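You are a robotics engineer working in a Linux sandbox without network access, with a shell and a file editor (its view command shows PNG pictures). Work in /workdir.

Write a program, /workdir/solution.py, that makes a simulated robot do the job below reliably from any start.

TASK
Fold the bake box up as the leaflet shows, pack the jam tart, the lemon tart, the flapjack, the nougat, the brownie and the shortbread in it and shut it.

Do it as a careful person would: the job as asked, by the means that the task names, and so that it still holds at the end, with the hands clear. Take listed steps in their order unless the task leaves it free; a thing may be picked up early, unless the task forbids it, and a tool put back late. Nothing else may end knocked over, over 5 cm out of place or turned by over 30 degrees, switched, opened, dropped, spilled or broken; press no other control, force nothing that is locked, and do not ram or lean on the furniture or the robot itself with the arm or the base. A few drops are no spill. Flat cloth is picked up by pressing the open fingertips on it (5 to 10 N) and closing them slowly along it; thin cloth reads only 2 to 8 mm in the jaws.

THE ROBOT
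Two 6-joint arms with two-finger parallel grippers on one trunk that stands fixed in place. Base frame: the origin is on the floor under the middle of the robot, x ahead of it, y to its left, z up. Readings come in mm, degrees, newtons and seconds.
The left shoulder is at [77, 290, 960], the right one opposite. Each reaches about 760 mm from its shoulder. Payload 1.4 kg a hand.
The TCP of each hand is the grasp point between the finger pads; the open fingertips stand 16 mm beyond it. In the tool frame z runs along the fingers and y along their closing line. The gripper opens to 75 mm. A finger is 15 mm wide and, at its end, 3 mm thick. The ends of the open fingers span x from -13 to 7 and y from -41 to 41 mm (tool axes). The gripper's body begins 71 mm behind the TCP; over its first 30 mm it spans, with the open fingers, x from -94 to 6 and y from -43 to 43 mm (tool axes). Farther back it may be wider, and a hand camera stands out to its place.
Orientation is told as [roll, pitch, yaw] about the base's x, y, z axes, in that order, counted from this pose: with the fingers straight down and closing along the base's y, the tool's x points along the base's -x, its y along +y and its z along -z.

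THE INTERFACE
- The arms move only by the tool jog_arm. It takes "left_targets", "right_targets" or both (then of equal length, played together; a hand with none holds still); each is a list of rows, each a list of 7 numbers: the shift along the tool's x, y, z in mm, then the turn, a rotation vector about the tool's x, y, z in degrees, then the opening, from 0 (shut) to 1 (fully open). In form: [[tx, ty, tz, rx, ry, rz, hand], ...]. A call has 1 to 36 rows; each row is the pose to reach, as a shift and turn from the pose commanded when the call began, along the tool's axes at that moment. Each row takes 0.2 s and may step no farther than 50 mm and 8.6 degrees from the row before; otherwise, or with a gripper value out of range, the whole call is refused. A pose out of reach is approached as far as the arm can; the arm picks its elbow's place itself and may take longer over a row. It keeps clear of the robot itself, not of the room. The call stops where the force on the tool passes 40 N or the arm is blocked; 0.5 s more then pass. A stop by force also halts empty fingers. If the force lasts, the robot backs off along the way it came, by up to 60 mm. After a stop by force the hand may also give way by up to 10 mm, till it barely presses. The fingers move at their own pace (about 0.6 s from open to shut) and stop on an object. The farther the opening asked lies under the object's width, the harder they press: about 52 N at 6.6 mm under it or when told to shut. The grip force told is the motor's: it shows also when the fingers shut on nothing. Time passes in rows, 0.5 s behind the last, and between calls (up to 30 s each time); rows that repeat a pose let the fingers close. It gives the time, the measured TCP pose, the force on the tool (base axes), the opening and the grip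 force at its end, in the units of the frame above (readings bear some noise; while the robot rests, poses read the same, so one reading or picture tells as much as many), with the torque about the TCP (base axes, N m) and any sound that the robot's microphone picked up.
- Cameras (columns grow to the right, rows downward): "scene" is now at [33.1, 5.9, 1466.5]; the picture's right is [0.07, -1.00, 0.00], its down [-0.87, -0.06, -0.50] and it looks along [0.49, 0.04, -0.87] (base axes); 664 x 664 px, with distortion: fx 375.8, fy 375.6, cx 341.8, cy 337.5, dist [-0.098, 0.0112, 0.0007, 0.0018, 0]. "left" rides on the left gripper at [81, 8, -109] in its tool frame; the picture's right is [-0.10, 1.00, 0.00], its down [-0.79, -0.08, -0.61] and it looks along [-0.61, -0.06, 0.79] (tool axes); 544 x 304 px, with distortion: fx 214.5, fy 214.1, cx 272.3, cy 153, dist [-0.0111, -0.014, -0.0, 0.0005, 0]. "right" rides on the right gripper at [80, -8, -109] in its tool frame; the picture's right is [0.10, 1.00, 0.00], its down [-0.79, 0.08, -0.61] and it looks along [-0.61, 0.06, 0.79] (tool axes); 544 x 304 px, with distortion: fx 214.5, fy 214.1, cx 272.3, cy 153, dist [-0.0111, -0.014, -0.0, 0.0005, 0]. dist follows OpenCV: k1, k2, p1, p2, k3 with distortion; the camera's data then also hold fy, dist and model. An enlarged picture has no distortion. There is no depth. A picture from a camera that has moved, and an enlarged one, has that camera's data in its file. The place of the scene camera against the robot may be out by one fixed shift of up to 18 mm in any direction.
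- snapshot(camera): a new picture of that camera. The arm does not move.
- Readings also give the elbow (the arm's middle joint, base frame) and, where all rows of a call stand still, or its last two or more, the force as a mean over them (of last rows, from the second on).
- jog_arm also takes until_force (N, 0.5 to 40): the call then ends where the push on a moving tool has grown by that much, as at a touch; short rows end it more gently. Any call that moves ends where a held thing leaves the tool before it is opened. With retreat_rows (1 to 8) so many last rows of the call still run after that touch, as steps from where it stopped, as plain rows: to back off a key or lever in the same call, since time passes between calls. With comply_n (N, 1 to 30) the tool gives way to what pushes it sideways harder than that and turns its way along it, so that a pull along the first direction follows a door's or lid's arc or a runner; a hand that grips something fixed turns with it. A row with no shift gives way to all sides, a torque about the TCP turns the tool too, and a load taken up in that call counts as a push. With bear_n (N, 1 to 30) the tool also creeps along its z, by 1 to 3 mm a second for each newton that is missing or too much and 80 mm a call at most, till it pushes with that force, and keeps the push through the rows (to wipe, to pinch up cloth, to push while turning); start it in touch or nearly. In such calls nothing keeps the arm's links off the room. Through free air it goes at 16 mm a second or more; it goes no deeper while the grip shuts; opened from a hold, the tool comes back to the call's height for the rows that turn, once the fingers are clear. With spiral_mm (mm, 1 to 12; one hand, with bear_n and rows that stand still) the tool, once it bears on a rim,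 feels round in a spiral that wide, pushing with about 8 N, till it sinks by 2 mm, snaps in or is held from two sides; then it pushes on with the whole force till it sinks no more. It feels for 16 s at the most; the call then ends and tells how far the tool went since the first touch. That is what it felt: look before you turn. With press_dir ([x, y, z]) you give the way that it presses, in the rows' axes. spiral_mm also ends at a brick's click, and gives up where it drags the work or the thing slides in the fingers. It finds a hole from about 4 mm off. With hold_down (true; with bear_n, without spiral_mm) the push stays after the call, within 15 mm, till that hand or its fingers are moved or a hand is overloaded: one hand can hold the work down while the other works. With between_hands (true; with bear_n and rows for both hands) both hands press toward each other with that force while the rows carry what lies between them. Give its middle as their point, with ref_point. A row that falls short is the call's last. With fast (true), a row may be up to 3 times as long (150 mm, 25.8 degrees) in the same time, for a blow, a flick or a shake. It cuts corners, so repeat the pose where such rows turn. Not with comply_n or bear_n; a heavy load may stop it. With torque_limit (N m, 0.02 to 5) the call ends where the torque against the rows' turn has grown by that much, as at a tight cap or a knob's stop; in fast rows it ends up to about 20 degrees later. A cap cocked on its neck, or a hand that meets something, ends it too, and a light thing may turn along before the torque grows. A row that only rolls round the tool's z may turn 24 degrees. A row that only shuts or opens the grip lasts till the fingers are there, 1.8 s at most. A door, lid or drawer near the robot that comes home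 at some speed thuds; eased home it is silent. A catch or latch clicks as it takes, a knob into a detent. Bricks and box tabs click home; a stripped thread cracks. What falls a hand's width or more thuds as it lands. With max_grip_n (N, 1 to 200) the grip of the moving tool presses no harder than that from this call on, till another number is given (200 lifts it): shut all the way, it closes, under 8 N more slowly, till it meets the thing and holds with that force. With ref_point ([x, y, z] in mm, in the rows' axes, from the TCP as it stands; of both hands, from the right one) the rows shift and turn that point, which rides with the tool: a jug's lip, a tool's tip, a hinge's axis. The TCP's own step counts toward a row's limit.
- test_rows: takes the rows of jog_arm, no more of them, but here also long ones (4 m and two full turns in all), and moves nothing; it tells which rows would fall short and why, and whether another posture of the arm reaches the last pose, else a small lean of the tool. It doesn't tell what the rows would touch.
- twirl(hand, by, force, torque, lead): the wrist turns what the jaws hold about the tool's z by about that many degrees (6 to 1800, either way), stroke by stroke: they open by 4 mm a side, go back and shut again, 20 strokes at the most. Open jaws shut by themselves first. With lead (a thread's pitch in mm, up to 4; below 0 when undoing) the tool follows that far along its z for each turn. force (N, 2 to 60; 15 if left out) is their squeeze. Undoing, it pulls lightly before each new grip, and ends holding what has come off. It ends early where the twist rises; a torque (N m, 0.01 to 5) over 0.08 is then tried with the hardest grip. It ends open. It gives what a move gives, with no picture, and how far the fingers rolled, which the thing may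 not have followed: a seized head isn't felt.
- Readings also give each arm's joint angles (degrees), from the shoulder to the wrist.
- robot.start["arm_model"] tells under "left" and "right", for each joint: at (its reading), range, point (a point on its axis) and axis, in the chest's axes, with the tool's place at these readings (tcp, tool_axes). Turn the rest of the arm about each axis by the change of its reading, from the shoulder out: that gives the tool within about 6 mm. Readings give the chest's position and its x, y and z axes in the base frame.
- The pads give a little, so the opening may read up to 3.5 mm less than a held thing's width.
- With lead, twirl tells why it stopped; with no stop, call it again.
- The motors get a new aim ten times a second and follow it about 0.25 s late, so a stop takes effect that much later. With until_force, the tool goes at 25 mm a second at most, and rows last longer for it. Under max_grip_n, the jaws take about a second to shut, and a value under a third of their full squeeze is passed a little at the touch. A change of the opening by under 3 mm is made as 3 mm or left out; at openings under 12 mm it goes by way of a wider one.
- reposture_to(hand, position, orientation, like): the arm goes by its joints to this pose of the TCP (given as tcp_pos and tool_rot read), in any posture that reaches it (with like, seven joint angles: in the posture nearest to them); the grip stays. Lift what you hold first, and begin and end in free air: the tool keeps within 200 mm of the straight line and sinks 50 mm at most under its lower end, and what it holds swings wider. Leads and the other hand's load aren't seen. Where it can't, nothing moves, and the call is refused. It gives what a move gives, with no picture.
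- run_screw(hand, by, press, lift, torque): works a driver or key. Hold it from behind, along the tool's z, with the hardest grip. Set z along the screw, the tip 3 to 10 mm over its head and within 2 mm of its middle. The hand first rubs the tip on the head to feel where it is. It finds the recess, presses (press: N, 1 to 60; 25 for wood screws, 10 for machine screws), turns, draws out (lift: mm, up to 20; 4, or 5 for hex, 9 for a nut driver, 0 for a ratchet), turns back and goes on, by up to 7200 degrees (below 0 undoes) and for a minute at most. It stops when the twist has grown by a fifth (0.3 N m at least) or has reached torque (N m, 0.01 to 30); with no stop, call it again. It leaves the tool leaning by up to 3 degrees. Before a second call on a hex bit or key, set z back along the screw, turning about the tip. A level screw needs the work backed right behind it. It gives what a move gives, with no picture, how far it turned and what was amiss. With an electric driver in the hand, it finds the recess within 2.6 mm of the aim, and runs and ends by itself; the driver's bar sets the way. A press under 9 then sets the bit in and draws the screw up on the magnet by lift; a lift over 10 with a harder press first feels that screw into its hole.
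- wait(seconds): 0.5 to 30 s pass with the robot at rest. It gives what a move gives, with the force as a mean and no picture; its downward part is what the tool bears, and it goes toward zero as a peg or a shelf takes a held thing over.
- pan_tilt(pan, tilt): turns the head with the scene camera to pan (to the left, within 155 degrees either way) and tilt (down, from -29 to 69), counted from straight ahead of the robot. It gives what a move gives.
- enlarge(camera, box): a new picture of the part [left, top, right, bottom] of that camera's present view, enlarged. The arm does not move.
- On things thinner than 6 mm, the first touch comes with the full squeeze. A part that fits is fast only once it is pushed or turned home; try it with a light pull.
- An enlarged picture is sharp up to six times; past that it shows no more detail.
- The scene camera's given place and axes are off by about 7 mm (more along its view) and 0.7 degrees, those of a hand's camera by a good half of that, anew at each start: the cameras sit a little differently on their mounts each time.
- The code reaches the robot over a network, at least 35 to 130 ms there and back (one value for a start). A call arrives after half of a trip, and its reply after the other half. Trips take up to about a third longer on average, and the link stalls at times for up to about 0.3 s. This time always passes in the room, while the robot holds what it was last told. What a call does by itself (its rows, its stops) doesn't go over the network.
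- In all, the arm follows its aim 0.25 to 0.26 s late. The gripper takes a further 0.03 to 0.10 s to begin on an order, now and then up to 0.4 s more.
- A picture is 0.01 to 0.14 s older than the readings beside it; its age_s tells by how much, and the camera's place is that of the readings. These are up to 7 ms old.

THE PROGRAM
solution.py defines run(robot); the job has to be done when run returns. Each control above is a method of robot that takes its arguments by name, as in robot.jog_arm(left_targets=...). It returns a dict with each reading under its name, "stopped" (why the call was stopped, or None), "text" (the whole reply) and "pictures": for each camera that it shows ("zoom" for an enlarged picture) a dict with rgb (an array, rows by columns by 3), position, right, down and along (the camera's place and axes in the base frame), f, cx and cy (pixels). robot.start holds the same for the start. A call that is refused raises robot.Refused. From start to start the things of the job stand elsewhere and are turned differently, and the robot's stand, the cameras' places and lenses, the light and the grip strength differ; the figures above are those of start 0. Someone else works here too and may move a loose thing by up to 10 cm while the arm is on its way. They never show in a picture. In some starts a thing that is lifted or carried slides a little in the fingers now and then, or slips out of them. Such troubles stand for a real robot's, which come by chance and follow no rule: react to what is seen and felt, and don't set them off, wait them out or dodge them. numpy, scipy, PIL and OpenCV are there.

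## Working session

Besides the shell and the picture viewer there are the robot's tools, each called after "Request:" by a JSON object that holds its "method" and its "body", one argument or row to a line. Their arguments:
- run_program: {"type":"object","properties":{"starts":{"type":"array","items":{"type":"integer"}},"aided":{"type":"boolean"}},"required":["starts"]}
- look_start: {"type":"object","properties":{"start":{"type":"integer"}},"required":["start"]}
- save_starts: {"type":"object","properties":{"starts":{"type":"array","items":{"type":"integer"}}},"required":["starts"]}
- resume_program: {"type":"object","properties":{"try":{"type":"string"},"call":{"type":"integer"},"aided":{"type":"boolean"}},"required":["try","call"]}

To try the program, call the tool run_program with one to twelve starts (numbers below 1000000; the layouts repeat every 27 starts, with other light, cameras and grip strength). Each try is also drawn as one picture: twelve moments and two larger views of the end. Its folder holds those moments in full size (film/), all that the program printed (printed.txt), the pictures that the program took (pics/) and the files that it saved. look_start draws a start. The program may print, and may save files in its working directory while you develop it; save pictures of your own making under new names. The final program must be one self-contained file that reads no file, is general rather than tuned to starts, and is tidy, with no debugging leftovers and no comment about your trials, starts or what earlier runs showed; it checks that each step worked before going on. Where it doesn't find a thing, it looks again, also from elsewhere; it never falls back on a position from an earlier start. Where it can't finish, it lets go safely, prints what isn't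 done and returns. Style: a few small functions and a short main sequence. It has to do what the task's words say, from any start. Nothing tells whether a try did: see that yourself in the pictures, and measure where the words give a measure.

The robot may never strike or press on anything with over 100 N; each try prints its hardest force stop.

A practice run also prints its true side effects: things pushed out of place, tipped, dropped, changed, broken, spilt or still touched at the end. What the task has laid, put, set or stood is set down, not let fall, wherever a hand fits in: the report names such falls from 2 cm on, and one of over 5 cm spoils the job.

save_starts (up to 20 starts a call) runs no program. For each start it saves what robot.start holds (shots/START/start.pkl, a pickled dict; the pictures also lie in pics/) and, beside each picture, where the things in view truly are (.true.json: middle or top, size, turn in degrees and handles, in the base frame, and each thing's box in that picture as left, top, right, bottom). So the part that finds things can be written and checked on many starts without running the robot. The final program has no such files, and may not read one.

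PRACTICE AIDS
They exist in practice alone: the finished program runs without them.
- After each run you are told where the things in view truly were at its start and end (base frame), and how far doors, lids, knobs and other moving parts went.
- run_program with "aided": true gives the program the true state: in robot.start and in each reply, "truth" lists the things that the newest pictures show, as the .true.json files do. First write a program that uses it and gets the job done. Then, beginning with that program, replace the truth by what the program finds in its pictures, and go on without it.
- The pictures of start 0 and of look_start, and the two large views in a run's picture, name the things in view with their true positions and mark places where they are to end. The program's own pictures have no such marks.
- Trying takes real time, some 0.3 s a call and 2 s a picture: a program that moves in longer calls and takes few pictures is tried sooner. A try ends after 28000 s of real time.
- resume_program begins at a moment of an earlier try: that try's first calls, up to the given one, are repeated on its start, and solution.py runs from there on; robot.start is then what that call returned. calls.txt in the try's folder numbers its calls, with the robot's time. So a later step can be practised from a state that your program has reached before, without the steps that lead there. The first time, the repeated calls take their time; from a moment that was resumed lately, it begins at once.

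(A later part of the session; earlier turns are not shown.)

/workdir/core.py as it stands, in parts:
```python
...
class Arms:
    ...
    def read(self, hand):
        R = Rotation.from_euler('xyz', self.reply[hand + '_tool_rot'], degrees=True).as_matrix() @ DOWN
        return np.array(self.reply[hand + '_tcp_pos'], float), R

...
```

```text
truly, at the start (base frame, mm): bake box middle [499.0, 242.0, 741.0], turned -39.0 degrees; jam tart middle [486.0, -156.0, 752.0], turned -21.0 degrees; bake box inside top [500.0, 243.0, 743.0], turned -39.0 degrees; lemon tart middle [555.0, -190.0, 752.0], turned -33.0 degrees; flapjack middle [520.0, -89.0, 753.0], turned -22.0 degrees; nougat middle [588.0, -123.0, 754.0], turned -29.0 degrees; brownie middle [553.0, -22.0, 754.0], turned -18.0 degrees; shortbread middle [621.0, -55.0, 752.0], turned -31.0 degrees; bake box inner wall middle [402.0, 122.0, 741.0], turned to 0.0 degrees (shut 90.0, open 0.0); bake box wall top middle [419.0, 143.0, 741.0], turned to -0.0 degrees (shut 90.0, open 0.0); bake box left front ear middle [345.0, 235.0, 741.0], turned to -0.0 degrees (shut 90.0, open 0.0); bake box front wall middle [435.0, 164.0, 741.0], turned to -0.0 degrees (shut 90.0, open 0.0); bake box left side middle [409.0, 314.0, 741.0], turned to 0.0 degrees (shut 90.0, open 0.0); bake box right front ear middle [523.0, 90.0, 741.0], turned to -0.0 degrees (shut 90.0, open 0.0); bake box right side middle [588.0, 169.0, 741.0], turned to 0.0 degrees (shut 90.0, open 0.0); bake box left back ear middle [472.0, 391.0, 741.0], turned to 0.0 degrees (shut 90.0, open 0.0)
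truly, at the end (base frame, mm): bake box middle [499.0, 242.0, 741.0], turned -39.0 degrees; jam tart middle [484.0, -163.0, 752.0], turned -22.0 degrees; bake box inside top [500.0, 243.0, 743.0], turned -39.0 degrees; lemon tart middle [553.0, -192.0, 752.0], turned -32.0 degrees; flapjack middle [523.0, -98.0, 753.0], turned -25.0 degrees; nougat middle [614.0, -123.0, 754.0], turned -26.0 degrees; brownie middle [592.0, -62.0, 761.0], turned 11.0 degrees; shortbread middle [638.0, -54.0, 752.0], turned -22.0 degrees; baking tray middle [552.0, -106.0, 744.0], turned -26.0 degrees; bake box right front ear middle [523.0, 90.0, 741.0], turned to -0.0 degrees (shut 90.0, open 0.0); bake box right side middle [588.0, 169.0, 741.0], turned to 0.0 degrees (shut 90.0, open 0.0); bake box inner wall middle [402.0, 122.0, 741.0], turned to 0.0 degrees (shut 90.0, open 0.0); bake box wall top middle [419.0, 143.0, 741.0], turned to -0.0 degrees (shut 90.0, open 0.0); bake box front wall middle [435.0, 164.0, 741.0], turned to -0.0 degrees (shut 90.0, open 0.0); bake box left side middle [409.0, 314.0, 741.0], turned to 0.0 degrees (shut 90.0, open 0.0); bake box left back ear middle [472.0, 391.0, 741.0], turned to 0.0 degrees (shut 90.0, open 0.0)
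truly, parts that move: bake box inner wall turns from 90 (shut) to 0 (open) degrees: 0 at the start, 0 to 0 on the way, 0 at the end; bake box wall top turns from 90 (shut) to 0 (open) degrees: -0 at the start, -0 to -0 on the way, -0 at the end; bake box left front ear turns from 90 (shut) to 0 (open) degrees: -0 at the start, -0 to -0 on the way, -0 at the end; bake box front wall turns from 90 (shut) to 0 (open) degrees: -0 at the start, -0 to -0 on the way, -0 at the end; bake box left side turns from 90 (shut) to 0 (open) degrees: 0 at the start, 0 to 0 on the way, 0 at the end; bake box right front ear turns from 90 (shut) to 0 (open) degrees: -0 at the start, -0 to -0 on the way, -0 at the end; bake box right side turns from 90 (shut) to 0 (open) degrees: 0 at the start, 0 to 0 on the way, 0 at the end; bake box left back ear turns from 90 (shut) to 0 (open) degrees: 0 at the start, 0 to 0 on the way, 0 at the end

start 271: the program ran to its end; ended at 905 s after 648 calls; force stops 0; side effects: none; picture: runs/094_start271/film.png
truly, at the start (base frame, mm): bake box middle [486.0, 248.0, 741.0], turned -9.0 degrees; jam tart middle [431.0, -115.0, 752.0], turned -65.0 degrees; bake box inside top [486.0, 250.0, 743.0], turned -9.0 degrees; lemon tart middle [457.0, -186.0, 752.0], turned -77.0 degrees; flapjack middle [501.0, -89.0, 753.0], turned -66.0 degrees; nougat middle [528.0, -160.0, 754.0], turned -73.0 degrees; brownie middle [571.0, -63.0, 754.0], turned -62.0 degrees; shortbread middle [598.0, -134.0, 752.0], turned -75.0 degrees; bake box left front ear middle [356.0, 166.0, 741.0], turned to -0.0 degrees (shut 90.0, open 0.0); bake box left side middle [372.0, 267.0, 741.0], turned to 0.0 degrees (shut 90.0, open 0.0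); bake box inner wall middle [461.0, 97.0, 741.0], turned to 0.0 degrees (shut 90.0, open 0.0); bake box wall top middle [465.0, 123.0, 741.0], turned to -0.0 degrees (shut 90.0, open 0.0); bake box front wall middle [470.0, 149.0, 741.0], turned to -0.0 degrees (shut 90.0, open 0.0); bake box left back ear middle [388.0, 365.0, 741.0], turned to 0.0 degrees (shut 90.0, open 0.0); baking tray middle [514.0, -125.0, 744.0], turned -70.0 degrees; bake box right front ear middle [583.0, 129.0, 741.0], turned to -0.0 degrees (shut 90.0, open 0.0)
truly, at the end (base frame, mm): bake box middle [486.0, 248.0, 741.0], turned -9.0 degrees; jam tart middle [429.0, -126.0, 752.0], turned -61.0 degrees; bake box inside top [486.0, 250.0, 743.0], turned -9.0 degrees; lemon tart middle [468.0, -197.0, 752.0], turned -84.0 degrees; flapjack middle [500.0, -93.0, 753.0], turned -63.0 degrees; nougat middle [528.0, -175.0, 754.0], turned -71.0 degrees; brownie middle [584.0, -67.0, 754.0], turned -50.0 degrees; shortbread middle [593.0, -131.0, 752.0], turned -72.0 degrees; baking tray middle [507.0, -124.0, 744.0], turned -67.0 degrees; bake box inner wall middle [461.0, 97.0, 741.0], turned to 0.0 degrees (shut 90.0, open 0.0); bake box left lid wing middle [413.0, 461.0, 741.0], turned to 0.0 degrees (shut 90.0, open 0.0); bake box wall top middle [465.0, 123.0, 741.0], turned to -0.0 degrees (shut 90.0, open 0.0); bake box right front ear middle [583.0, 129.0, 741.0], turned to -0.0 degrees (shut 90.0, open 0.0); bake box left back ear middle [388.0, 365.0, 741.0], turned to 0.0 degrees (shut 90.0, open 0.0); bake box front wall middle [470.0, 149.0, 741.0], turned to -0.0 degrees (shut 90.0, open 0.0); bake box left side middle [372.0, 267.0, 741.0], turned to 0.0 degrees (shut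 90.0, open 0.0)
truly, parts that move: bake box left front ear turns from 90 (shut) to 0 (open) degrees: -0 at the start, -0 to -0 on the way, -0 at the end; bake box left side turns from 90 (shut) to 0 (open) degrees: 0 at the start, 0 to 0 on the way, 0 at the end; bake box inner wall turns from 90 (shut) to 0 (open) degrees: 0 at the start, 0 to 0 on the way, 0 at the end; bake box wall top turns from 90 (shut) to 0 (open) degrees: -0 at the start, -0 to -0 on the way, -0 at the end; bake box front wall turns from 90 (shut) to 0 (open) degrees: -0 at the start, -0 to -0 on the way, -0 at the end; bake box left back ear turns from 90 (shut) to 0 (open) degrees: 0 at the start, 0 to 0 on the way, 0 at the end; bake box right front ear turns from 90 (shut) to 0 (open) degrees: -0 at the start, -0 to -0 on the way, -0 at the end; bake box left lid wing turns from 90 (shut) to 0 (open) degrees: 0 at the start, 0 to 0 on the way, 0 at the end

start 312: the program ran to its end; ended at 916 s after 668 calls; force stops 0; side effects: none; picture: runs/094_start312/film.png
truly, at the start (base frame, mm): bake box middle [397.0, 143.0, 741.0], turned -72.0 degrees; jam tart middle [355.0, -163.0, 752.0], turned -58.0 degrees; bake box inside top [399.0, 144.0, 743.0], turned -72.0 degrees; lemon tart middle [389.0, -231.0, 752.0], turned -70.0 degrees; flapjack middle [421.0, -129.0, 753.0], turned -59.0 degrees; nougat middle [456.0, -196.0, 754.0], turned -66.0 degrees; brownie middle [488.0, -94.0, 754.0], turned -55.0 degrees; shortbread middle [523.0, -162.0, 752.0], turned -68.0 degrees; bake box front wall middle [302.0, 112.0, 741.0], turned to -0.0 degrees (shut 90.0, open 0.0); bake box wall top middle [276.0, 103.0, 741.0], turned to -0.0 degrees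 (shut 90.0, open 0.0); bake box inner wall middle [251.0, 95.0, 741.0], turned to 0.0 degrees (shut 90.0, open 0.0); bake box right front ear middle [336.0, 2.0, 741.0], turned to -0.0 degrees (shut 90.0, open 0.0); baking tray middle [439.0, -162.0, 744.0], turned -63.0 degrees; bake box left front ear middle [264.0, 220.0, 741.0], turned to -0.0 degrees (shut 90.0, open 0.0); bake box right side middle [433.0, 34.0, 741.0], turned to 0.0 degrees (shut 90.0, open 0.0); bake box left side middle [361.0, 252.0, 741.0], turned to 0.0 degrees (shut 90.0, open 0.0)
truly, at the end (base frame, mm): bake box middle [397.0, 143.0, 741.0], turned -72.0 degrees; jam tart middle [357.0, -167.0, 752.0], turned -55.0 degrees; bake box inside top [399.0, 144.0, 743.0], turned -72.0 degrees; lemon tart middle [390.0, -232.0, 752.0], turned -69.0 degrees; flapjack middle [420.0, -132.0, 753.0], turned -60.0 degrees; nougat middle [468.0, -209.0, 754.0], turned -65.0 degrees; brownie middle [501.0, -116.0, 754.0], turned -61.0 degrees; shortbread middle [523.0, -162.0, 752.0], turned -66.0 degrees; baking tray middle [438.0, -163.0, 744.0], turned -62.0 degrees; bake box right front ear middle [336.0, 2.0, 741.0], turned to -0.0 degrees (shut 90.0, open 0.0); bake box right side middle [433.0, 34.0, 741.0], turned to 0.0 degrees (shut 90.0, open 0.0); bake box right back ear middle [528.0, 65.0, 741.0], turned to 0.0 degrees (shut 90.0, open 0.0); bake box right lid wing middle [618.0, 105.0, 741.0], turned to 0.0 degrees (shut 90.0, open 0.0); bake box front wall middle [302.0, 112.0, 741.0], turned to -0.0 degrees (shut 90.0, open 0.0); bake box left side middle [361.0, 252.0, 741.0], turned to 0.0 degrees (shut 90.0, open 0.0); bake box wall top middle [276.0, 103.0, 741.0], turned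 to -0.0 degrees (shut 90.0, open 0.0)
truly, parts that move: bake box front wall turns from 90 (shut) to 0 (open) degrees: -0 at the start, -0 to -0 on the way, -0 at the end; bake box wall top turns from 90 (shut) to 0 (open) degrees: -0 at the start, -0 to -0 on the way, -0 at the end; bake box inner wall turns from 90 (shut) to 0 (open) degrees: 0 at the start, 0 to 0 on the way, 0 at the end; bake box right front ear turns from 90 (shut) to 0 (open) degrees: -0 at the start, -0 to -0 on the way, -0 at the end; bake box left front ear turns from 90 (shut) to 0 (open) degrees: -0 at the start, -0 to -0 on the way, -0 at the end; bake box right side turns from 90 (shut) to 0 (open) degrees: 0 at the start, 0 to 0 on the way, 0 at the end; bake box left side turns from 90 (shut) to 0 (open) degrees: 0 at the start, 0 to 0 on the way, 0 at the end; bake box left back ear turns from 90 (shut) to 0 (open) degrees: 0 at the start, 0 to 0 on the way, 0 at the end
```

```bash
cd /workdir; cat > my/gs5.py <<'E'
import glob,collections,re,sys,numpy as np
C=[]
for f in sorted(glob.glob('/workdir/runs/%s_*/log.txt'%sys.argv[1])):
    for b in open(f).read().split('== trial')[1:]:
        took=[tuple(map(float,x)) for x in re.findall(r'took it - - (\S+) (\S+)',b)]
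        ev=[]
        for l in b.split('\n'):
            if 'took it' in l: ev.append('/'.join(l.split()[6:8]))
            elif 'STOP' in l: ev.append('S%s(%s)'%((re.search(r'row (\d+)',l) or [0,'?'])[1],' '.join(l.split()[-3::2])))
            elif l[:2] in('R ','T '): ev.append(l[0]+':'+' '.join(l.split()[3:])[:48])
            elif 'felt' in l: ev.append('felt'+l.split()[3])
        if ev: C.append((f.split('/')[-2][-3:],b.split("'")[1][:2],b.split("'")[3][0],took,ev))
print(len(C),collections.Counter(len(c[3]) for c in C),collections.Counter(c[2] for c in C))
T=np.array([t for c in C for t in c[3]]); print(np.percentile(T,[1,10,50,90,97,99,100],axis=0).round(1).T)
for c in C:
    s=' '.join(c[4]); r=re.search(r'R:(\S+) (\S+) (\S+)',s)
    if 'T:' in s or len(c[3])>2 or any(t[1]>5 for t in c[3]) or r and (float(r[1])<50 or float(r[3])>4.5) or c[:2]==('317','no'): print(*c[:3],s)
F=np.array([float(r[3]) for c in C if (r:=re.search(r'R:(\S+) (\S+) (\S+)',' '.join(c[4]))) and float(r[1])>50]); print(len(F),np.percentile(F,[0,1,3,10,50,90,99]))
E
python3 my/gs5.py 094
```

```text
402 Counter({1: 307, 2: 53, 3: 14, 4: 8, 6: 8, 0: 8, 5: 4}) Counter({'l': 216, 'r': 186})
[[-0.2  2.   2.9  3.8  4.2  4.6 10.1]
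 [ 0.   0.1  1.1  2.7  3.5  4.8 12.5]]
247 sh l felt10.6 4.0/0.0 S1(41.8 0) 2.7/1.7 R:-1 41.0 0.1
247 br l felt10.9 3.0/0.1 3.8/0.3 2.6/0.3 3.4/1.0 R:65 34.6 0.4
247 br l felt10.7 2.5/0.1 3.3/0.1 4.1/1.2 R:67 33.9 0.6
247 sh l felt12.5 3.7/0.5 2.4/0.5 S1(40.8 1) 3.2/1.2 R:66 40.8 1.2
247 br l felt10.9 2.6/0.2 2.6/0.2 3.4/0.3 3.4/0.5 4.2/0.9 R:64 33.8 1.1
247 br l felt11.9 2.6/0.1 2.6/0.5 2.6/0.2 3.4/0.0 S1(34.6 0) 3.4/0.4 4.2/0.9 R:67 33.8 0.9
247 br r felt-1.0 2.6/0.5 3.6/0.3 2.5/0.1 3.4/0.7 R:70 34.6 0.1
247 br r felt-0.9 2.5/0.0 2.5/0.0 3.3/0.8 R:69 34.7 0.7
247 br r felt-0.9 2.5/0.0 2.5/0.2 3.3/0.7 R:70 34.7 0.7
247 fl r felt0.1 S1(40.5 0) 3.9/2.6 R:0 38.1 0.1
247 br r felt-1.2 2.6/0.5 2.6/0.5 3.4/1.0 R:70 34.6 0.9
271 le l felt12.2 2.8/12.5 R:-1 37.4 0.1
271 le l felt13.0 2.5/0.1 2.5/0.3 2.5/0.0 5.2/2.0 R:-1 36.8 0.0
271 sh r felt11.9 3.4/0.1 3.4/0.1 3.4/0.0 3.4/0.0 4.5/0.1 4.5/0.0 T:the fingers do not close on the pastry
273 no l T:the nougat is not where it was
273 no l T:the nougat is not where it was
273 no l T:the nougat is not where it was
273 no l felt6.4 S1(25.9 5) 3.7/5.2 R:68 26.3 5.5
273 no r felt-0.8 5.2/5.3 R:68 38.1 1.5
273 fl r felt0.7 2.0/1.4 S7(39.6 0) T:the right arm was stopped: stopped in row 7 (rig
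275 br l felt6.9 2.7/1.7 R:1 34.9 0.1
275 br l felt5.5 2.2/0.1 3.1/0.2 3.1/1.1 R:62 34.9 0.2
275 br l felt6.2 S1(35.6 0) 2.4/0.0 3.3/0.1 3.1/0.7 R:69 34.9 0.8
275 br l felt5.9 2.4/0.0 2.4/0.1 3.3/0.9 R:67 34.9 2.1
275 br r felt0.8 3.3/1.0 R:1 34.7 0.0
275 no r felt3.5 2.0/0.9 R:1 38.0 0.0
275 ja r felt-0.3 S1(36.5 4) 2.2/0.7 S5(34.4 0) T:the right arm was stopped: stopped in row 5 (rig
279 br r felt1.7 2.2/0.0 2.2/0.0 3.2/0.5 4.0/0.6 R:67 34.0 0.5
279 br r felt1.3 2.4/0.0 3.2/0.4 4.2/1.4 R:69 33.8 1.8
312 br l felt6.1 3.9/0.1 3.8/0.4 2.6/0.3 3.6/0.4 3.4/0.9 R:67 34.6 0.5
312 br l felt5.7 2.8/0.1 3.8/0.1 3.4/0.1 3.4/0.6 R:68 34.6 0.5
312 no l felt8.6 S1(25.9 4) 4.1/4.9 R:68 25.9 4.9
312 br l felt9.2 2.5/0.1 3.3/0.5 4.1/1.1 R:65 33.9 0.4
312 br r felt-1.4 2.6/0.1 2.6/0.1 3.4/0.2 3.3/1.1 R:1 34.6 0.1
314 no l felt7.4 3.7/4.7 R:72 26.3 5.1
315 ja l T:the jam tart is not where it was
315 fl l felt8.4 2.6/0.1 2.6/0.1 2.6/0.0 3.7/0.0 4.6/0.1 3.7/0.0 T:the fingers do not close on the pastry
315 ja l T:the jam tart is not where it was
315 fl l felt8.6 2.2/0.1 4.2/0.1 3.1/0.0 3.1/0.0 3.1/0.1 3.1/0.1 T:the fingers do not close on the pastry
315 ja l T:the jam tart is not where it was
315 fl r T:the flapjack is not where it was
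315 fl r T:the flapjack is not where it was
316 no l felt5.2 10.1/10.3 R:1 37.2 0.0
316 no l felt4.9 3.1/0.0 3.9/0.4 3.9/0.9 R:66 36.1 0.7
316 no l felt5.7 2.8/0.6 R:1 37.2 0.0
316 le l felt10.1 S1(36.7 2) 2.2/0.7 S5(34.6 0) T:the left arm was stopped: stopped in row 5 (left
316 br r felt-0.2 2.1/0.5 4.7/2.5 R:1 33.3 0.1
316 no r felt1.5 3.9/0.3 2.8/0.5 3.6/1.2 R:68 36.7 1.9
317 no l felt4.6 S1(37.2 2) 2.8/1.6 R:65 37.2 1.5
317 no l felt4.4 2.9/1.3 R:69 37.1 1.7
317 no l felt4.7 S1(37.2 2) 2.8/1.3 R:68 37.2 1.6
317 no l felt4.7 2.8/0.0 2.8/0.1 2.8/0.0 3.6/0.3 3.6/0.9 R:69 36.4 0.4
317 no l felt4.9 1.9/0.0 4.0/0.6 R:68 36.0 0.8
317 no l felt4.6 2.9/0.1 2.9/0.2 2.9/0.2 3.8/0.6 R:68 36.2 0.9
317 no r felt-1.3 2.6/0.1 2.6/0.0 2.6/0.1 3.4/0.6 R:66 36.7 1.8
317 no r felt-1.0 2.3/0.0 2.3/0.1 3.3/0.5 3.1/0.4 4.0/0.5 2.6/0.0 T:the fingers do not close on the pastry
317 br r felt0.6 2.1/0.3 S1(32.5 3) 2.5/0.8 S5(33.0 0) T:the right arm was stopped: stopped in row 5 (rig
317 no r felt2.1 3.3/0.6 R:1 36.7 0.0
317 no r felt-1.6 3.6/0.8 R:67 36.7 2.0
317 no r felt-1.8 1.9/0.6 R:1 37.9 0.1
318 no l felt14.0 3.7/0.0 3.7/0.0 2.7/0.0 2.7/0.0 3.7/0.0 3.7/0.1 T:the fingers do not close on the pastry
318 br l felt14.0 3.0/0.1 3.0/0.0 3.0/0.1 3.9/0.1 3.9/0.1 4.9/0.0 T:the fingers do not close on the pastry
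318 br l felt14.0 5.0/3.5 R:1 36.0 0.0
318 no r felt-1.2 2.4/0.2 3.4/0.4 4.2/0.9 R:70 35.8 1.2
318 no r felt-1.3 3.8/0.4 S1(37.3 0) 2.7/0.7 R:1 37.1 0.0
318 no r felt-1.6 2.9/0.3 S1(37.3 1) 2.7/0.6 R:0 37.1 0.2
319 br l felt7.3 3.0/0.4 2.8/0.7 R:1 35.0 0.1
319 br r felt-2.8 2.6/0.5 2.6/0.1 2.6/0.0 3.4/0.2 S1(34.6 1) 3.4/0.4 4.2/0.9 R:64 33.8 0.5
319 br r felt-2.2 2.5/0.2 2.5/0.1 2.5/0.1 3.4/0.5 4.3/0.9 R:69 33.7 1.2
319 br r felt-2.9 2.2/0.0 2.2/0.1 4.2/1.3 R:67 33.8 0.9
367 [0.1   0.2   0.4   0.7   1.6   2.9   4.368]
```

```bash
cd /workdir; cat >> my/gs5.py <<'E'
print('-----')
for s in sorted({c[0] for c in C}):
    for n in ('no','br'):
        print(s,n,' | '.join(c[2]+''.join('S' if e[0]=='S' else ' '+e.replace('.','') for e in c[4] if e[0] not in 'fRT')[:13] for c in C if c[:2]==(s,n)))
E
python3 my/gs5.py 094 | sed -n '/-----/,$p'; python3 - <<'E'
import glob
for m in 'gpqr':
  for f in sorted(glob.glob('/workdir/runs/089_*/log.txt')):
    for l in open(f):
        if l.startswith('R '+m) and l[4:6] in('no','br'):
            print(m,f[-11:-8],l[4:6],' '.join('/'.join(r.split()[1].split('/')[:2]).replace('.','')+'!'*('!' in r) for r in l[7:].split('|')))
E
```

```text
-----
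247 no r 18/14 | r 19/13 | r 18/15 | r 34/16 | r 18/14
247 br l 22/17 | l 31/23 | l 18/10 | lS 26/04 36/07 | l 38/10 | l 30/03 28/06 | l 30/01 38/03  | l 25/01 33/01  | l 30/01 30/11 | l 26/02 26/02  | l 34/10 | l 34/10 | l 26/01 26/05  | r 26/05 36/03  | r 25/00 25/00  | r 25/00 25/02  | r 33/21 | r 26/05 26/05 
271 no r 19/11 | r 19/17 | r 19/11 | r 29/21 | r 22/11 | r 22/16
271 br l 34/26 | l 27/18 | l 20/19 | l 20/14 | l 27/16 | l 20/15 | l 27/24 | l 27/20 | l 27/27 | lS 27/18 | l 23/17 | r 34/30 | r 41/39 | r 30/00 37/14 | rS 27/14 | r 37/16
273 no l | l 23/17 | l | l | lS 37/52 | l 37/46 | l 26/34 | r 30/23 | r 52/53 | rS 26/16 | r 30/20 | r 19/19 | rS 26/26
273 br lS 29/09 | lS 21/03 29/28 | l 21/01 29/07 | l 36/17 | l 29/05 36/18 | l 36/16 | lS 25/05 32/09 | r 25/16 | rS 21/04 29/11 | r 36/49 | r 32/10 | r 29/10
275 no r 24/23 | rS 22/00 29/09 | r 29/11 | r 20/09 | r 31/07 | r -03/11 35/11
275 br lS 42/35 | l 34/30 | l 22/15 | l 38/32 | l 24/12 | l 29/00 38/08 | l 27/17 | l 22/01 31/02  | lS 24/00 33/01 | l 33/13 | l 24/00 24/01  | l 22/00 40/14 | r 33/10 | r 40/08 | r 34/07 | r 31/05 38/09 | r 31/05 40/07
279 no l 20/14 | l 20/15 | l 30/23 | l 32/26 | l 28/20 | l 22/19 | l 34/26 | lS 28/18 | l 34/21 | lS 40/29 | r 16/24 | r 30/18 | r 22/14 | r 18/13 | r 18/13
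279 br r 34/31 | r 22/00 22/00  | r 22/00 38/17 | r 32/05 36/26 | r 24/00 32/04 
312 no lS 26/28 | lS 25/26 | l 28/31 | l 31/39 | lS 38/38 | lS 41/49 | r 26/20 | r 30/23 | r 29/01 35/13 | rS 27/09 | r 22/12 | r 29/12
312 br lS 28/08 | l 30/08 | l 39/01 38/04  | l 28/01 38/01  | l 20/02 39/10 | l 25/01 33/05  | rS 36/34 | r 20/15 | r 30/19 | r 30/00 36/19 | r 26/01 26/01 
314 no l 30/31 | l 31/32 | l 21/25 | l 37/47 | lS 24/24 | l 30/30 | r 24/19 | r 31/22 | r 16/16 | r 29/01S 27/08 | r -12/11 35/10 | r -12/08 26/11
314 br l 37/33 | l 24/20 | l 24/24S | l 24/23 | l 41/38 | l 22/21 | r 39/35 | rS 26/31 | r 20/13 | r 25/00 22/15 | r 38/15
315 no l 27/18
315 br l 43/27 | l 16/19 | l 27/16 | l 16/17 | l 24/10 | l 18/09 | l 22/18 | lS 25/16 | l 33/21 | l 18/10 | r 36/29 | r -03/07S 31/3 | r 34/33 | rS 27/17 | r 36/26 | r 20/20 | r 15/08 | rS 24/14 | r 18/11
316 no l 101/103 | l 28/06 | l 23/00 33/06 | l 36/10 | l 31/00 39/04  | l 28/06 | r 36/15 | r 20/02 39/09 | r 23/01 31/08 | r 28/01 36/07 | r 39/03 28/05 
316 br l 29/00S 29/11 | l 29/06 | lS 24/06 | l 24/02 29/21 | l 26/11 | l 29/10 | r 34/23 | r 21/09 | r 21/05 47/25 | r 24/07 | r 24/16
317 no lS 28/16 | l 29/13 | lS 28/13 | l 28/00 28/01  | l 19/00 40/06 | l 29/01 29/02  | r 26/01 26/00  | r 23/00 23/01  | r 33/06 | r 36/08 | r 19/06
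317 br l 16/12 | l 31/16 | lS 30/19 | l 23/13 | lS 26/17 | l 26/09 | r 21/07 | r 21/03S 25/08 | r 26/13 | r 33/12 | rS 30/10
318 no l 37/00 37/00  | l 42/36 | l 35/25 | lS 27/25 | l 27/00 35/07 | l 32/12 | l 30/11 | r 22/00 32/07 | r 24/02 34/04  | r 38/04S 27/07 | r 29/03S 27/06
318 br l 30/01 30/00  | l 50/35 | lS -04/18S 06/ | lS -06/28S 02/ | l 38/30 | r 33/26 | r 38/28 | r 34/22 | r 42/29 | r 30/15 | r 41/32
319 no lS 33/30 | lS 30/24 | l 18/10 | lS 26/20 | l 34/29 | lS 42/36 | lS 28/22 | r -02/10S 33/2 | rS 41/35 | r 30/25 | rS 33/29 | r 30/24
319 br l 21/13 | lS 42/37 | l 21/18 | l 22/12 | lS 27/01 34/10 | l 30/04 28/07 | r 26/05 26/01  | r 25/02 25/01  | r 37/11 | r 22/00 22/01 
g 247 no 30/17 27/11 46/36 34/24 29/20 75/166 26/16 22/13 21/14 29/11 26/17 24/14 30/15 29/20 35/22 22/09 30/10 50/38 19/06 26/14 30/07 19/04 27/18 34/18
g 270 br 21/14 19/21 26/19 30/29 35/29 21/18 19/13 33/27 19/14 46/48 40/34 35/30 21/14 19/13 24/23 30/21 74/190 28/20 35/28 30/21 35/30 21/14 19/13 35/22
g 272 br 34/24 22/19 20/11 34/22 30/39 15/31 32/26 28/25 24/25 31/15 26/32 24/22 31/27 18/23 33/25 30/26 27/18 22/18 18/22 22/30 31/22 18/17 33/25 20/14
g 276 br -06/05 17/14 32/31 19/20 48/55 25/18 21/22 17/06 32/34 21/18 34/28 21/22 17/15 46/47 23/18 19/12 34/28 29/28 42/45 19/13 48/54 36/37 23/22 21/15
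g 281 br 48/37 32/25 59/47 46/34 44/36 30/21 19/09 34/23 21/14 29/10 44/35 30/18 27/17 25/19 30/19 27/19 25/13 23/16 29/18 34/22 23/14 19/11 36/28 25/12
p 247 br 25/13! 22/01 22/01 31/02 30/04 30/00 30/01 30/01 30/01 34/24 25/00 25/00 25/02 25/01 31/18 22/01 22/00 30/14 30/02 30/01 30/01 30/01 30/00 30/00
p 271 no 29/21 22/01 32/04 29/03 19/01 29/05 29/02 40/08 26/03 36/01 26/00 26/00 36/06 26/00 36/08 32/05 32/05 22/02 32/12 22/00 22/00 22/01 22/01 22/00
p 277 no 24/21 28/24 28/13 31/30 20/13 35/30 31/19 20/18 35/23 24/16 20/09 20/00 35/15 24/02 24/12 20/07 20/09! 35/10 24/07! 24/01 31/09 31/06 24/01 31/09
q 271 br 23/16 41/37! 27/16! 23/12 20/01 27/04 23/08 23/00 48/23 27/06 23/06 23/03 23/01 23/00 48/23 27/11 27/06 27/00 23/05 27/01 27/00 23/03 23/01 16/00
q 273 no 23/38 41/33 26/21! 23/14 37/29 23/21 41/27! 26/22! 23/18 37/32 26/19! 23/12 37/35 26/19! 23/14 30/24! 26/17! 26/01 26/01 26/01 26/01 26/00 26/00 23/09
q 275 no 24/01! 20/16 17/01 26/03 24/09 29/09 27/18 26/10 24/12 36/80 26/04 26/04 22/23 27/07 24/28 20/11 36/20 27/08 22/18 78/238 24/03 17/01 24/11 27/01
q 277 br 34/29 38/27 34/28 30/25! 27/17 23/19 38/29! 23/13 42/37 30/20! 38/23 23/01 23/01 23/01 23/01 34/28! 23/01 38/24! 27/01 27/00 34/27! 23/01 23/02 23/01
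q 278 no 25/17! 22/13 34/30! 40/28! 25/16! 31/19! 31/18! 37/23 22/16 25/00 25/00 25/00 25/00 31/21! 31/01 31/00 31/00 31/02 31/01 31/01 31/00 28/16 25/07! 37/26!
q 279 no 36/29! 24/20 32/22! 28/18 30/17! 36/25 30/02 26/13 24/09 24/01 24/00 24/01 44/17 44/17 24/04 24/00 16/01 24/07 24/07 14/01 28/11 28/10 26/07 24/02
r 270 no 25/20! 37/27! 23/22 32/22! 37/29 20/26 32/26! 34/29 32/20! 32/20! 32/24! 32/22! 37/28 23/15 32/19! 34/25 25/03! 41/23 41/22 41/25 41/22 41/16 41/23 41/27
r 272 no 36/25! 23/16 42/33! 40/35 27/12! 24/17! 22/00! 16/00 24/07 24/02 24/02 23/04 24/00 24/02 26/03 24/06 26/06 24/10 24/02 23/03 23/08 26/01 24/05 23/07
r 273 br 21/13 29/19! 25/16! 21/10 32/26! 40/37 25/14! 25/01 25/16! 25/00 25/01 25/00 25/01 25/01 25/02 25/00 25/01 25/01 25/00 25/01 25/01 25/00 25/01 25/00
r 275 br 25/25! 24/17 42/36 27/21 24/22 42/37! 27/22 24/17 42/32! 27/20 24/18 31/01! 29/03 27/06 27/07 27/01 27/02 27/04 25/04 25/02 25/05 25/03 25/01 25/04
r 276 no 26/22! 24/12 41/29 26/21 24/17 43/38 39/36 26/19! 24/13 41/39 35/25 22/14 41/35 33/26! 41/35! 28/22! 24/22 43/37 41/37 26/22! 26/01 26/00 26/00 26/00
r 278 br 36/26 24/13 33/27! 33/25! 33/20! 33/26! 39/34! 24/20! 42/29! 33/25! 36/28 24/18 36/24 24/13 33/14! 33/25! 33/22! 33/23! 33/16 36/25! 24/12 27/01 27/01 27/00
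r 279 br 32/25! 28/14 24/17 32/25! 32/18! 32/30! 24/01 24/00 24/01 24/00 24/00 24/00 24/00 24/01 24/00 24/00 24/01 24/00 24/01 24/01 24/00 24/00 32/23 24/01
r 281 no 26/12! 33/27! 35/20! 33/19! 35/24! 37/15! 26/12! 33/18! 24/00 24/01 24/00 24/00 24/00 24/01 24/00 24/02 24/01 24/01 24/01 24/01 24/01 24/00 24/00 24/00
```

```bash
cd /workdir; ls; ls src my/src_v14; diff src/f_pack.py my/src_v14/f_pack.py; for f in src/*.py; do cmp $f my/src_v14/$(basename $f); done
```

```text
__pycache__
core.py
dev.py
final.py
lg.sh
lib.py
mk.sh
mkfinal.py
mont.py
my
pics
runs
shots
sm.sh
solution.py
src
start0
vis.py
my/src_v14:
a_arm.py
b_box.py
c_see.py
c_seefood.py
c_view.py
d_plan.py
e_fold.py
f_pack.py
g_shut.py
h_job.py

src:
a_arm.py
b_box.py
c_see.py
c_seefood.py
c_view.py
d_plan.py
e_fold.py
f_pack.py
g_shut.py
h_job.py
51c51
<     """Closes the jaws on a pastry with the least force. They go by jerks, so they aim only just under its size."""
---
>     """Shuts the jaws with the least force from the pastry's size on. They go by jerks, so a firm grip is held where it is."""
53c53
<     for more in np.linspace(0, 1, 6):
---
>     for force in (1, 1.5, 2):
55,59c55,64
<         for pose.gap, most in ((size + 0.5 - more, 200), (size - 2.6 - more, 1 + more)):
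<             arms.move(hand, [pose], max_grip_n=float(most))
<         closed, grip = arms.gap(hand) < size - 1.4, arms.reply[hand + '_finger_force']
<         note('  took it - - %.1f %.1f' % (size - arms.gap(hand), grip), hand)
<         if grip > (0.5 if closed else 2.8):
---
>         for pose.gap, most in ((size + 0.5, 200), (0, force)):
>             arms.move(hand, [pose], max_grip_n=most)
>         note('  took it - - %.1f' % (size - arms.gap(hand)), hand)
>         if arms.gap(hand) < size - 13:
>             break
>         firm = arms.gap(hand) < size - 4 or arms.reply[hand + '_finger_force'] > 2.8
>         if firm:
>             pose.gap = arms.gap(hand)
>             arms.move(hand, [pose], max_grip_n=200)
>         if firm or arms.gap(hand) < size - 1.4:
61c66
<         pose = pose.shifted((0 if closed else 1.5) * UP, size + 10)
---
>         pose = pose.shifted(2 * UP, size + 10)
src/f_pack.py my/src_v14/f_pack.py differ: byte 2398, line 51
```

```bash
cd /workdir; cat my/src_v14/f_pack.py
```

```text
PAD, PLAY = np.array([-3, 0, 11.0]), 20


def pick_pose(name, spot, twist, lean):
    """The open jaws round a pastry that lies at the spot."""
    length, width, height = FOOD[name][:3]
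    return Pose(spot[:3] + height / 2 * UP, aim(spot[3] + twist, lean, 0), PLAY + (length if twist % 180 else width), tool_point=PAD)


def best_pick(job, hand, name, liked=15, facing=None):
    """How well this hand can take the pastry, and in which style."""
    things = np.vstack([job.box.balls()] + [[*(spot[:3] + 9 * UP), 21] for n, spot in job.food.items() if n != name])
    options = []
    for twist, lean in itertools.product(range(0, 360, 15 if 'tart' in name else 90), range(-20, 46, 5)):
        pose = pick_pose(name, job.food[name], twist, lean)
        cost = 0.3 * abs(lean - liked) + (FOOD[name].length + PLAY - pose.gap) + 2 * max(0, 6 - room_round(pose, things))
        cost += 0 if facing is None else 0.2 * np.linalg.norm(spin_of(facing.T @ pose.R))
        options.append((min(reach(hand, [pose, pose.shifted(50 * UP)]), 20) - cost, (twist, lean)))
    return max(options)


def in_box(box, spot):
    """A spot's coordinates (u, v) on the box's base, or None where it lies outside."""
    R, t = box.frame('base')
    place = ((spot[:3] - t) @ R)[:2]
    return place if np.all(np.abs(place) < [88, 74]) else None


def free_slot(job, name):
    """The pastry's own slot, or the nearest free place where another pastry has come to lie on it."""
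    places = np.array([FOOD[name].slot, *itertools.product(range(-54, 55, 6), range(-36, 37, 6))])
    room = cdist(places, [*job.packed.values(), (999, 999)]).min(1)
    return places[np.argmax(np.minimum(room, 46) - 0.03 * np.linalg.norm(places - places[0], axis=1))]


def slot_pose(box, name, slot, twist, lean, gap):
    return Pose(box.at(*slot, CARD + FOOD[name].height / 2), aim(box.place[2] + twist, lean, 0), gap, tool_point=PAD)


def slot_work(box, name, slot, hand, liked):
    """The ways to set a pastry down, at best with the lean that it was taken with."""
    def keys(box, *style):
        return [slot_pose(box, name, slot, *style, FOOD[name].length + 6).shifted(height * UP) for height in (0, 62)]
    styles = {(twist, lean): 0.5 * abs(lean - liked) for twist in range(0, 360, 90) for lean in range(-5, 41, 5)}
    return Work(box, keys, styles, (), hands=[hand])


def close_lightly(arms, hand, pose, lag):
    """Shuts the jaws with the least force from the pastry's size on. They go by jerks, so a firm grip is held where it is."""
    size = pose.gap - PLAY
    for force in (1, 1.5, 2):
        arms.follow(hand, [pose, pose], 3, lag)
        for pose.gap, most in ((size + 0.5, 200), (0, force)):
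            arms.move(hand, [pose], max_grip_n=most)
        note('  took it - - %.1f' % (size - arms.gap(hand)), hand)
        if arms.gap(hand) < size - 13:
            break
        firm = arms.gap(hand) < size - 4 or arms.reply[hand + '_finger_force'] > 2.8
        if firm:
            pose.gap = arms.gap(hand)
            arms.move(hand, [pose], max_grip_n=200)
        if firm or arms.gap(hand) < size - 1.4:
            return pose.shifted(0 * UP)
        pose = pose.shifted(2 * UP, size + 10)
    raise Trouble('the fingers do not close on the pastry')


def pick_up(job, hand, name, lean):
    """Looks at a pastry from above, feels for what it stands on and takes it in a light grip. Gives the pose and its lean."""
    arms = job.arms
    above = pick_pose(name, job.food[name], *best_pick(job, hand, name, lean)[1]).shifted(50 * UP, 75)
    arms.travel(hand, above)
    sight = job.look_at_food(hand, name)
    style = best_pick(job, hand, name, lean, above.R)[1]
    pose = pick_pose(name, job.food[name], *style)
    lag = arms.follow(hand, [pose.shifted(35 * UP), pose.shifted(22 * UP)], 3)
    arms.follow(hand, [pose.shifted(-11 * UP)], 3, lag)
    higher = np.clip(arms.pose(hand).p[2] - pose.p[2] + 5, -6, 14)
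    note('  felt %.1f' % higher)
    return close_lightly(arms, hand, pose.shifted(higher * sight / max(sight[2], 0.35) - UP), lag), style[1]


def set_down(arms, hand, pose):
    """Lowers a pastry and opens the fingers just as it lands."""
    lag = arms.follow(hand, [pose.shifted(height * UP) for height in (55, 30, 14)], 3)
    way = [pose.shifted(0 * UP)] + [pose.shifted(0 * UP, arms.gap(hand) + 10)] * 4
    way[0].extra = way[1].extra = lag
    note('  put', hand)
    arms.laden = False
    arms.move(hand, way[:1] + way, 7)
    arms.move(hand, [way[1].shifted(60 * UP)], 7, max_grip_n=200)


def best_carrier(job, name, slot):
    """The work at the slot for the hand that best reaches the pastry."""
    options = []
    for hand in HANDS:
        score, (_, lean) = best_pick(job, hand, name)
        work = slot_work(job.box, name, slot, hand, lean)
        options += [(score + 0.1 * plan_here(work, job.box, job.table)[0], hand, work)] * int(score > -15)
    note('picks %s' % [(round(o[0]), o[1]) for o in options])
    if not options:
        raise Trouble(f'no hand reaches the {name}')
    return max(options)[2]


def carry(job, name, slot):
    """Carries a pastry to its slot, just over the walls. If the box is not ready for it, it is put back."""
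    arms = job.arms
    hand, style = job.stage(best_carrier(job, name, slot))
    taken, lean = pick_up(job, hand, name, style[1])
    arms.laden, goal = True, slot_pose(job.box, name, slot, *style, taken.gap)
    try:
        arms.travel(hand, goal.shifted(70 * UP), 80)
        job.check_box()
        set_down(arms, hand, goal.shifted(0.2 * abs(lean - style[1]) * UP))
    except Trouble:
        if arms.laden:
            arms.travel(hand, taken.shifted(70 * UP), 80)
            set_down(arms, hand, taken)
        raise
    finally:
        arms.laden = False


def pack(job, name):
    """Puts a pastry in the box, unless it lies there, and sees to it that it has not stayed behind."""
    slot = in_box(job.box, job.find_food(name)[name])
    if slot is None:
        slot = free_slot(job, name)
        carry(job, name, slot)
        job.food[name] = np.r_[job.box.at(*slot), 0]
        now = job.find_food().get(name)
        if now is not None and in_box(job.box, now) is None:
            raise Trouble(f'the {name} has not come along')
    job.packed[name] = slot
```

```bash
cd /workdir; cp src/f_pack.py my/f_pack_v26.py; cp my/src_v14/f_pack.py src/f_pack.py; ./mk.sh; python3 mkfinal.py; cp final.py solution.py; cmp solution.py runs/087_start243/solution.py; wc -l solution.py; python3 -c "import ast;ast.parse(open('solution.py').read())"; grep -n "open(\|note(\|truth\|import " solution.py
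```

```text
1774 solution.py
1:import contextlib
2:import copy
3:import itertools
4:import math
5:import re
6:from typing import NamedTuple
8:import cv2
9:import numpy as np
10:from scipy.ndimage import gaussian_filter, map_coordinates
11:from scipy.optimize import least_squares
12:from scipy.spatial import ConvexHull
13:from scipy.spatial.distance import cdist
14:from scipy.spatial.transform import Rotation
```

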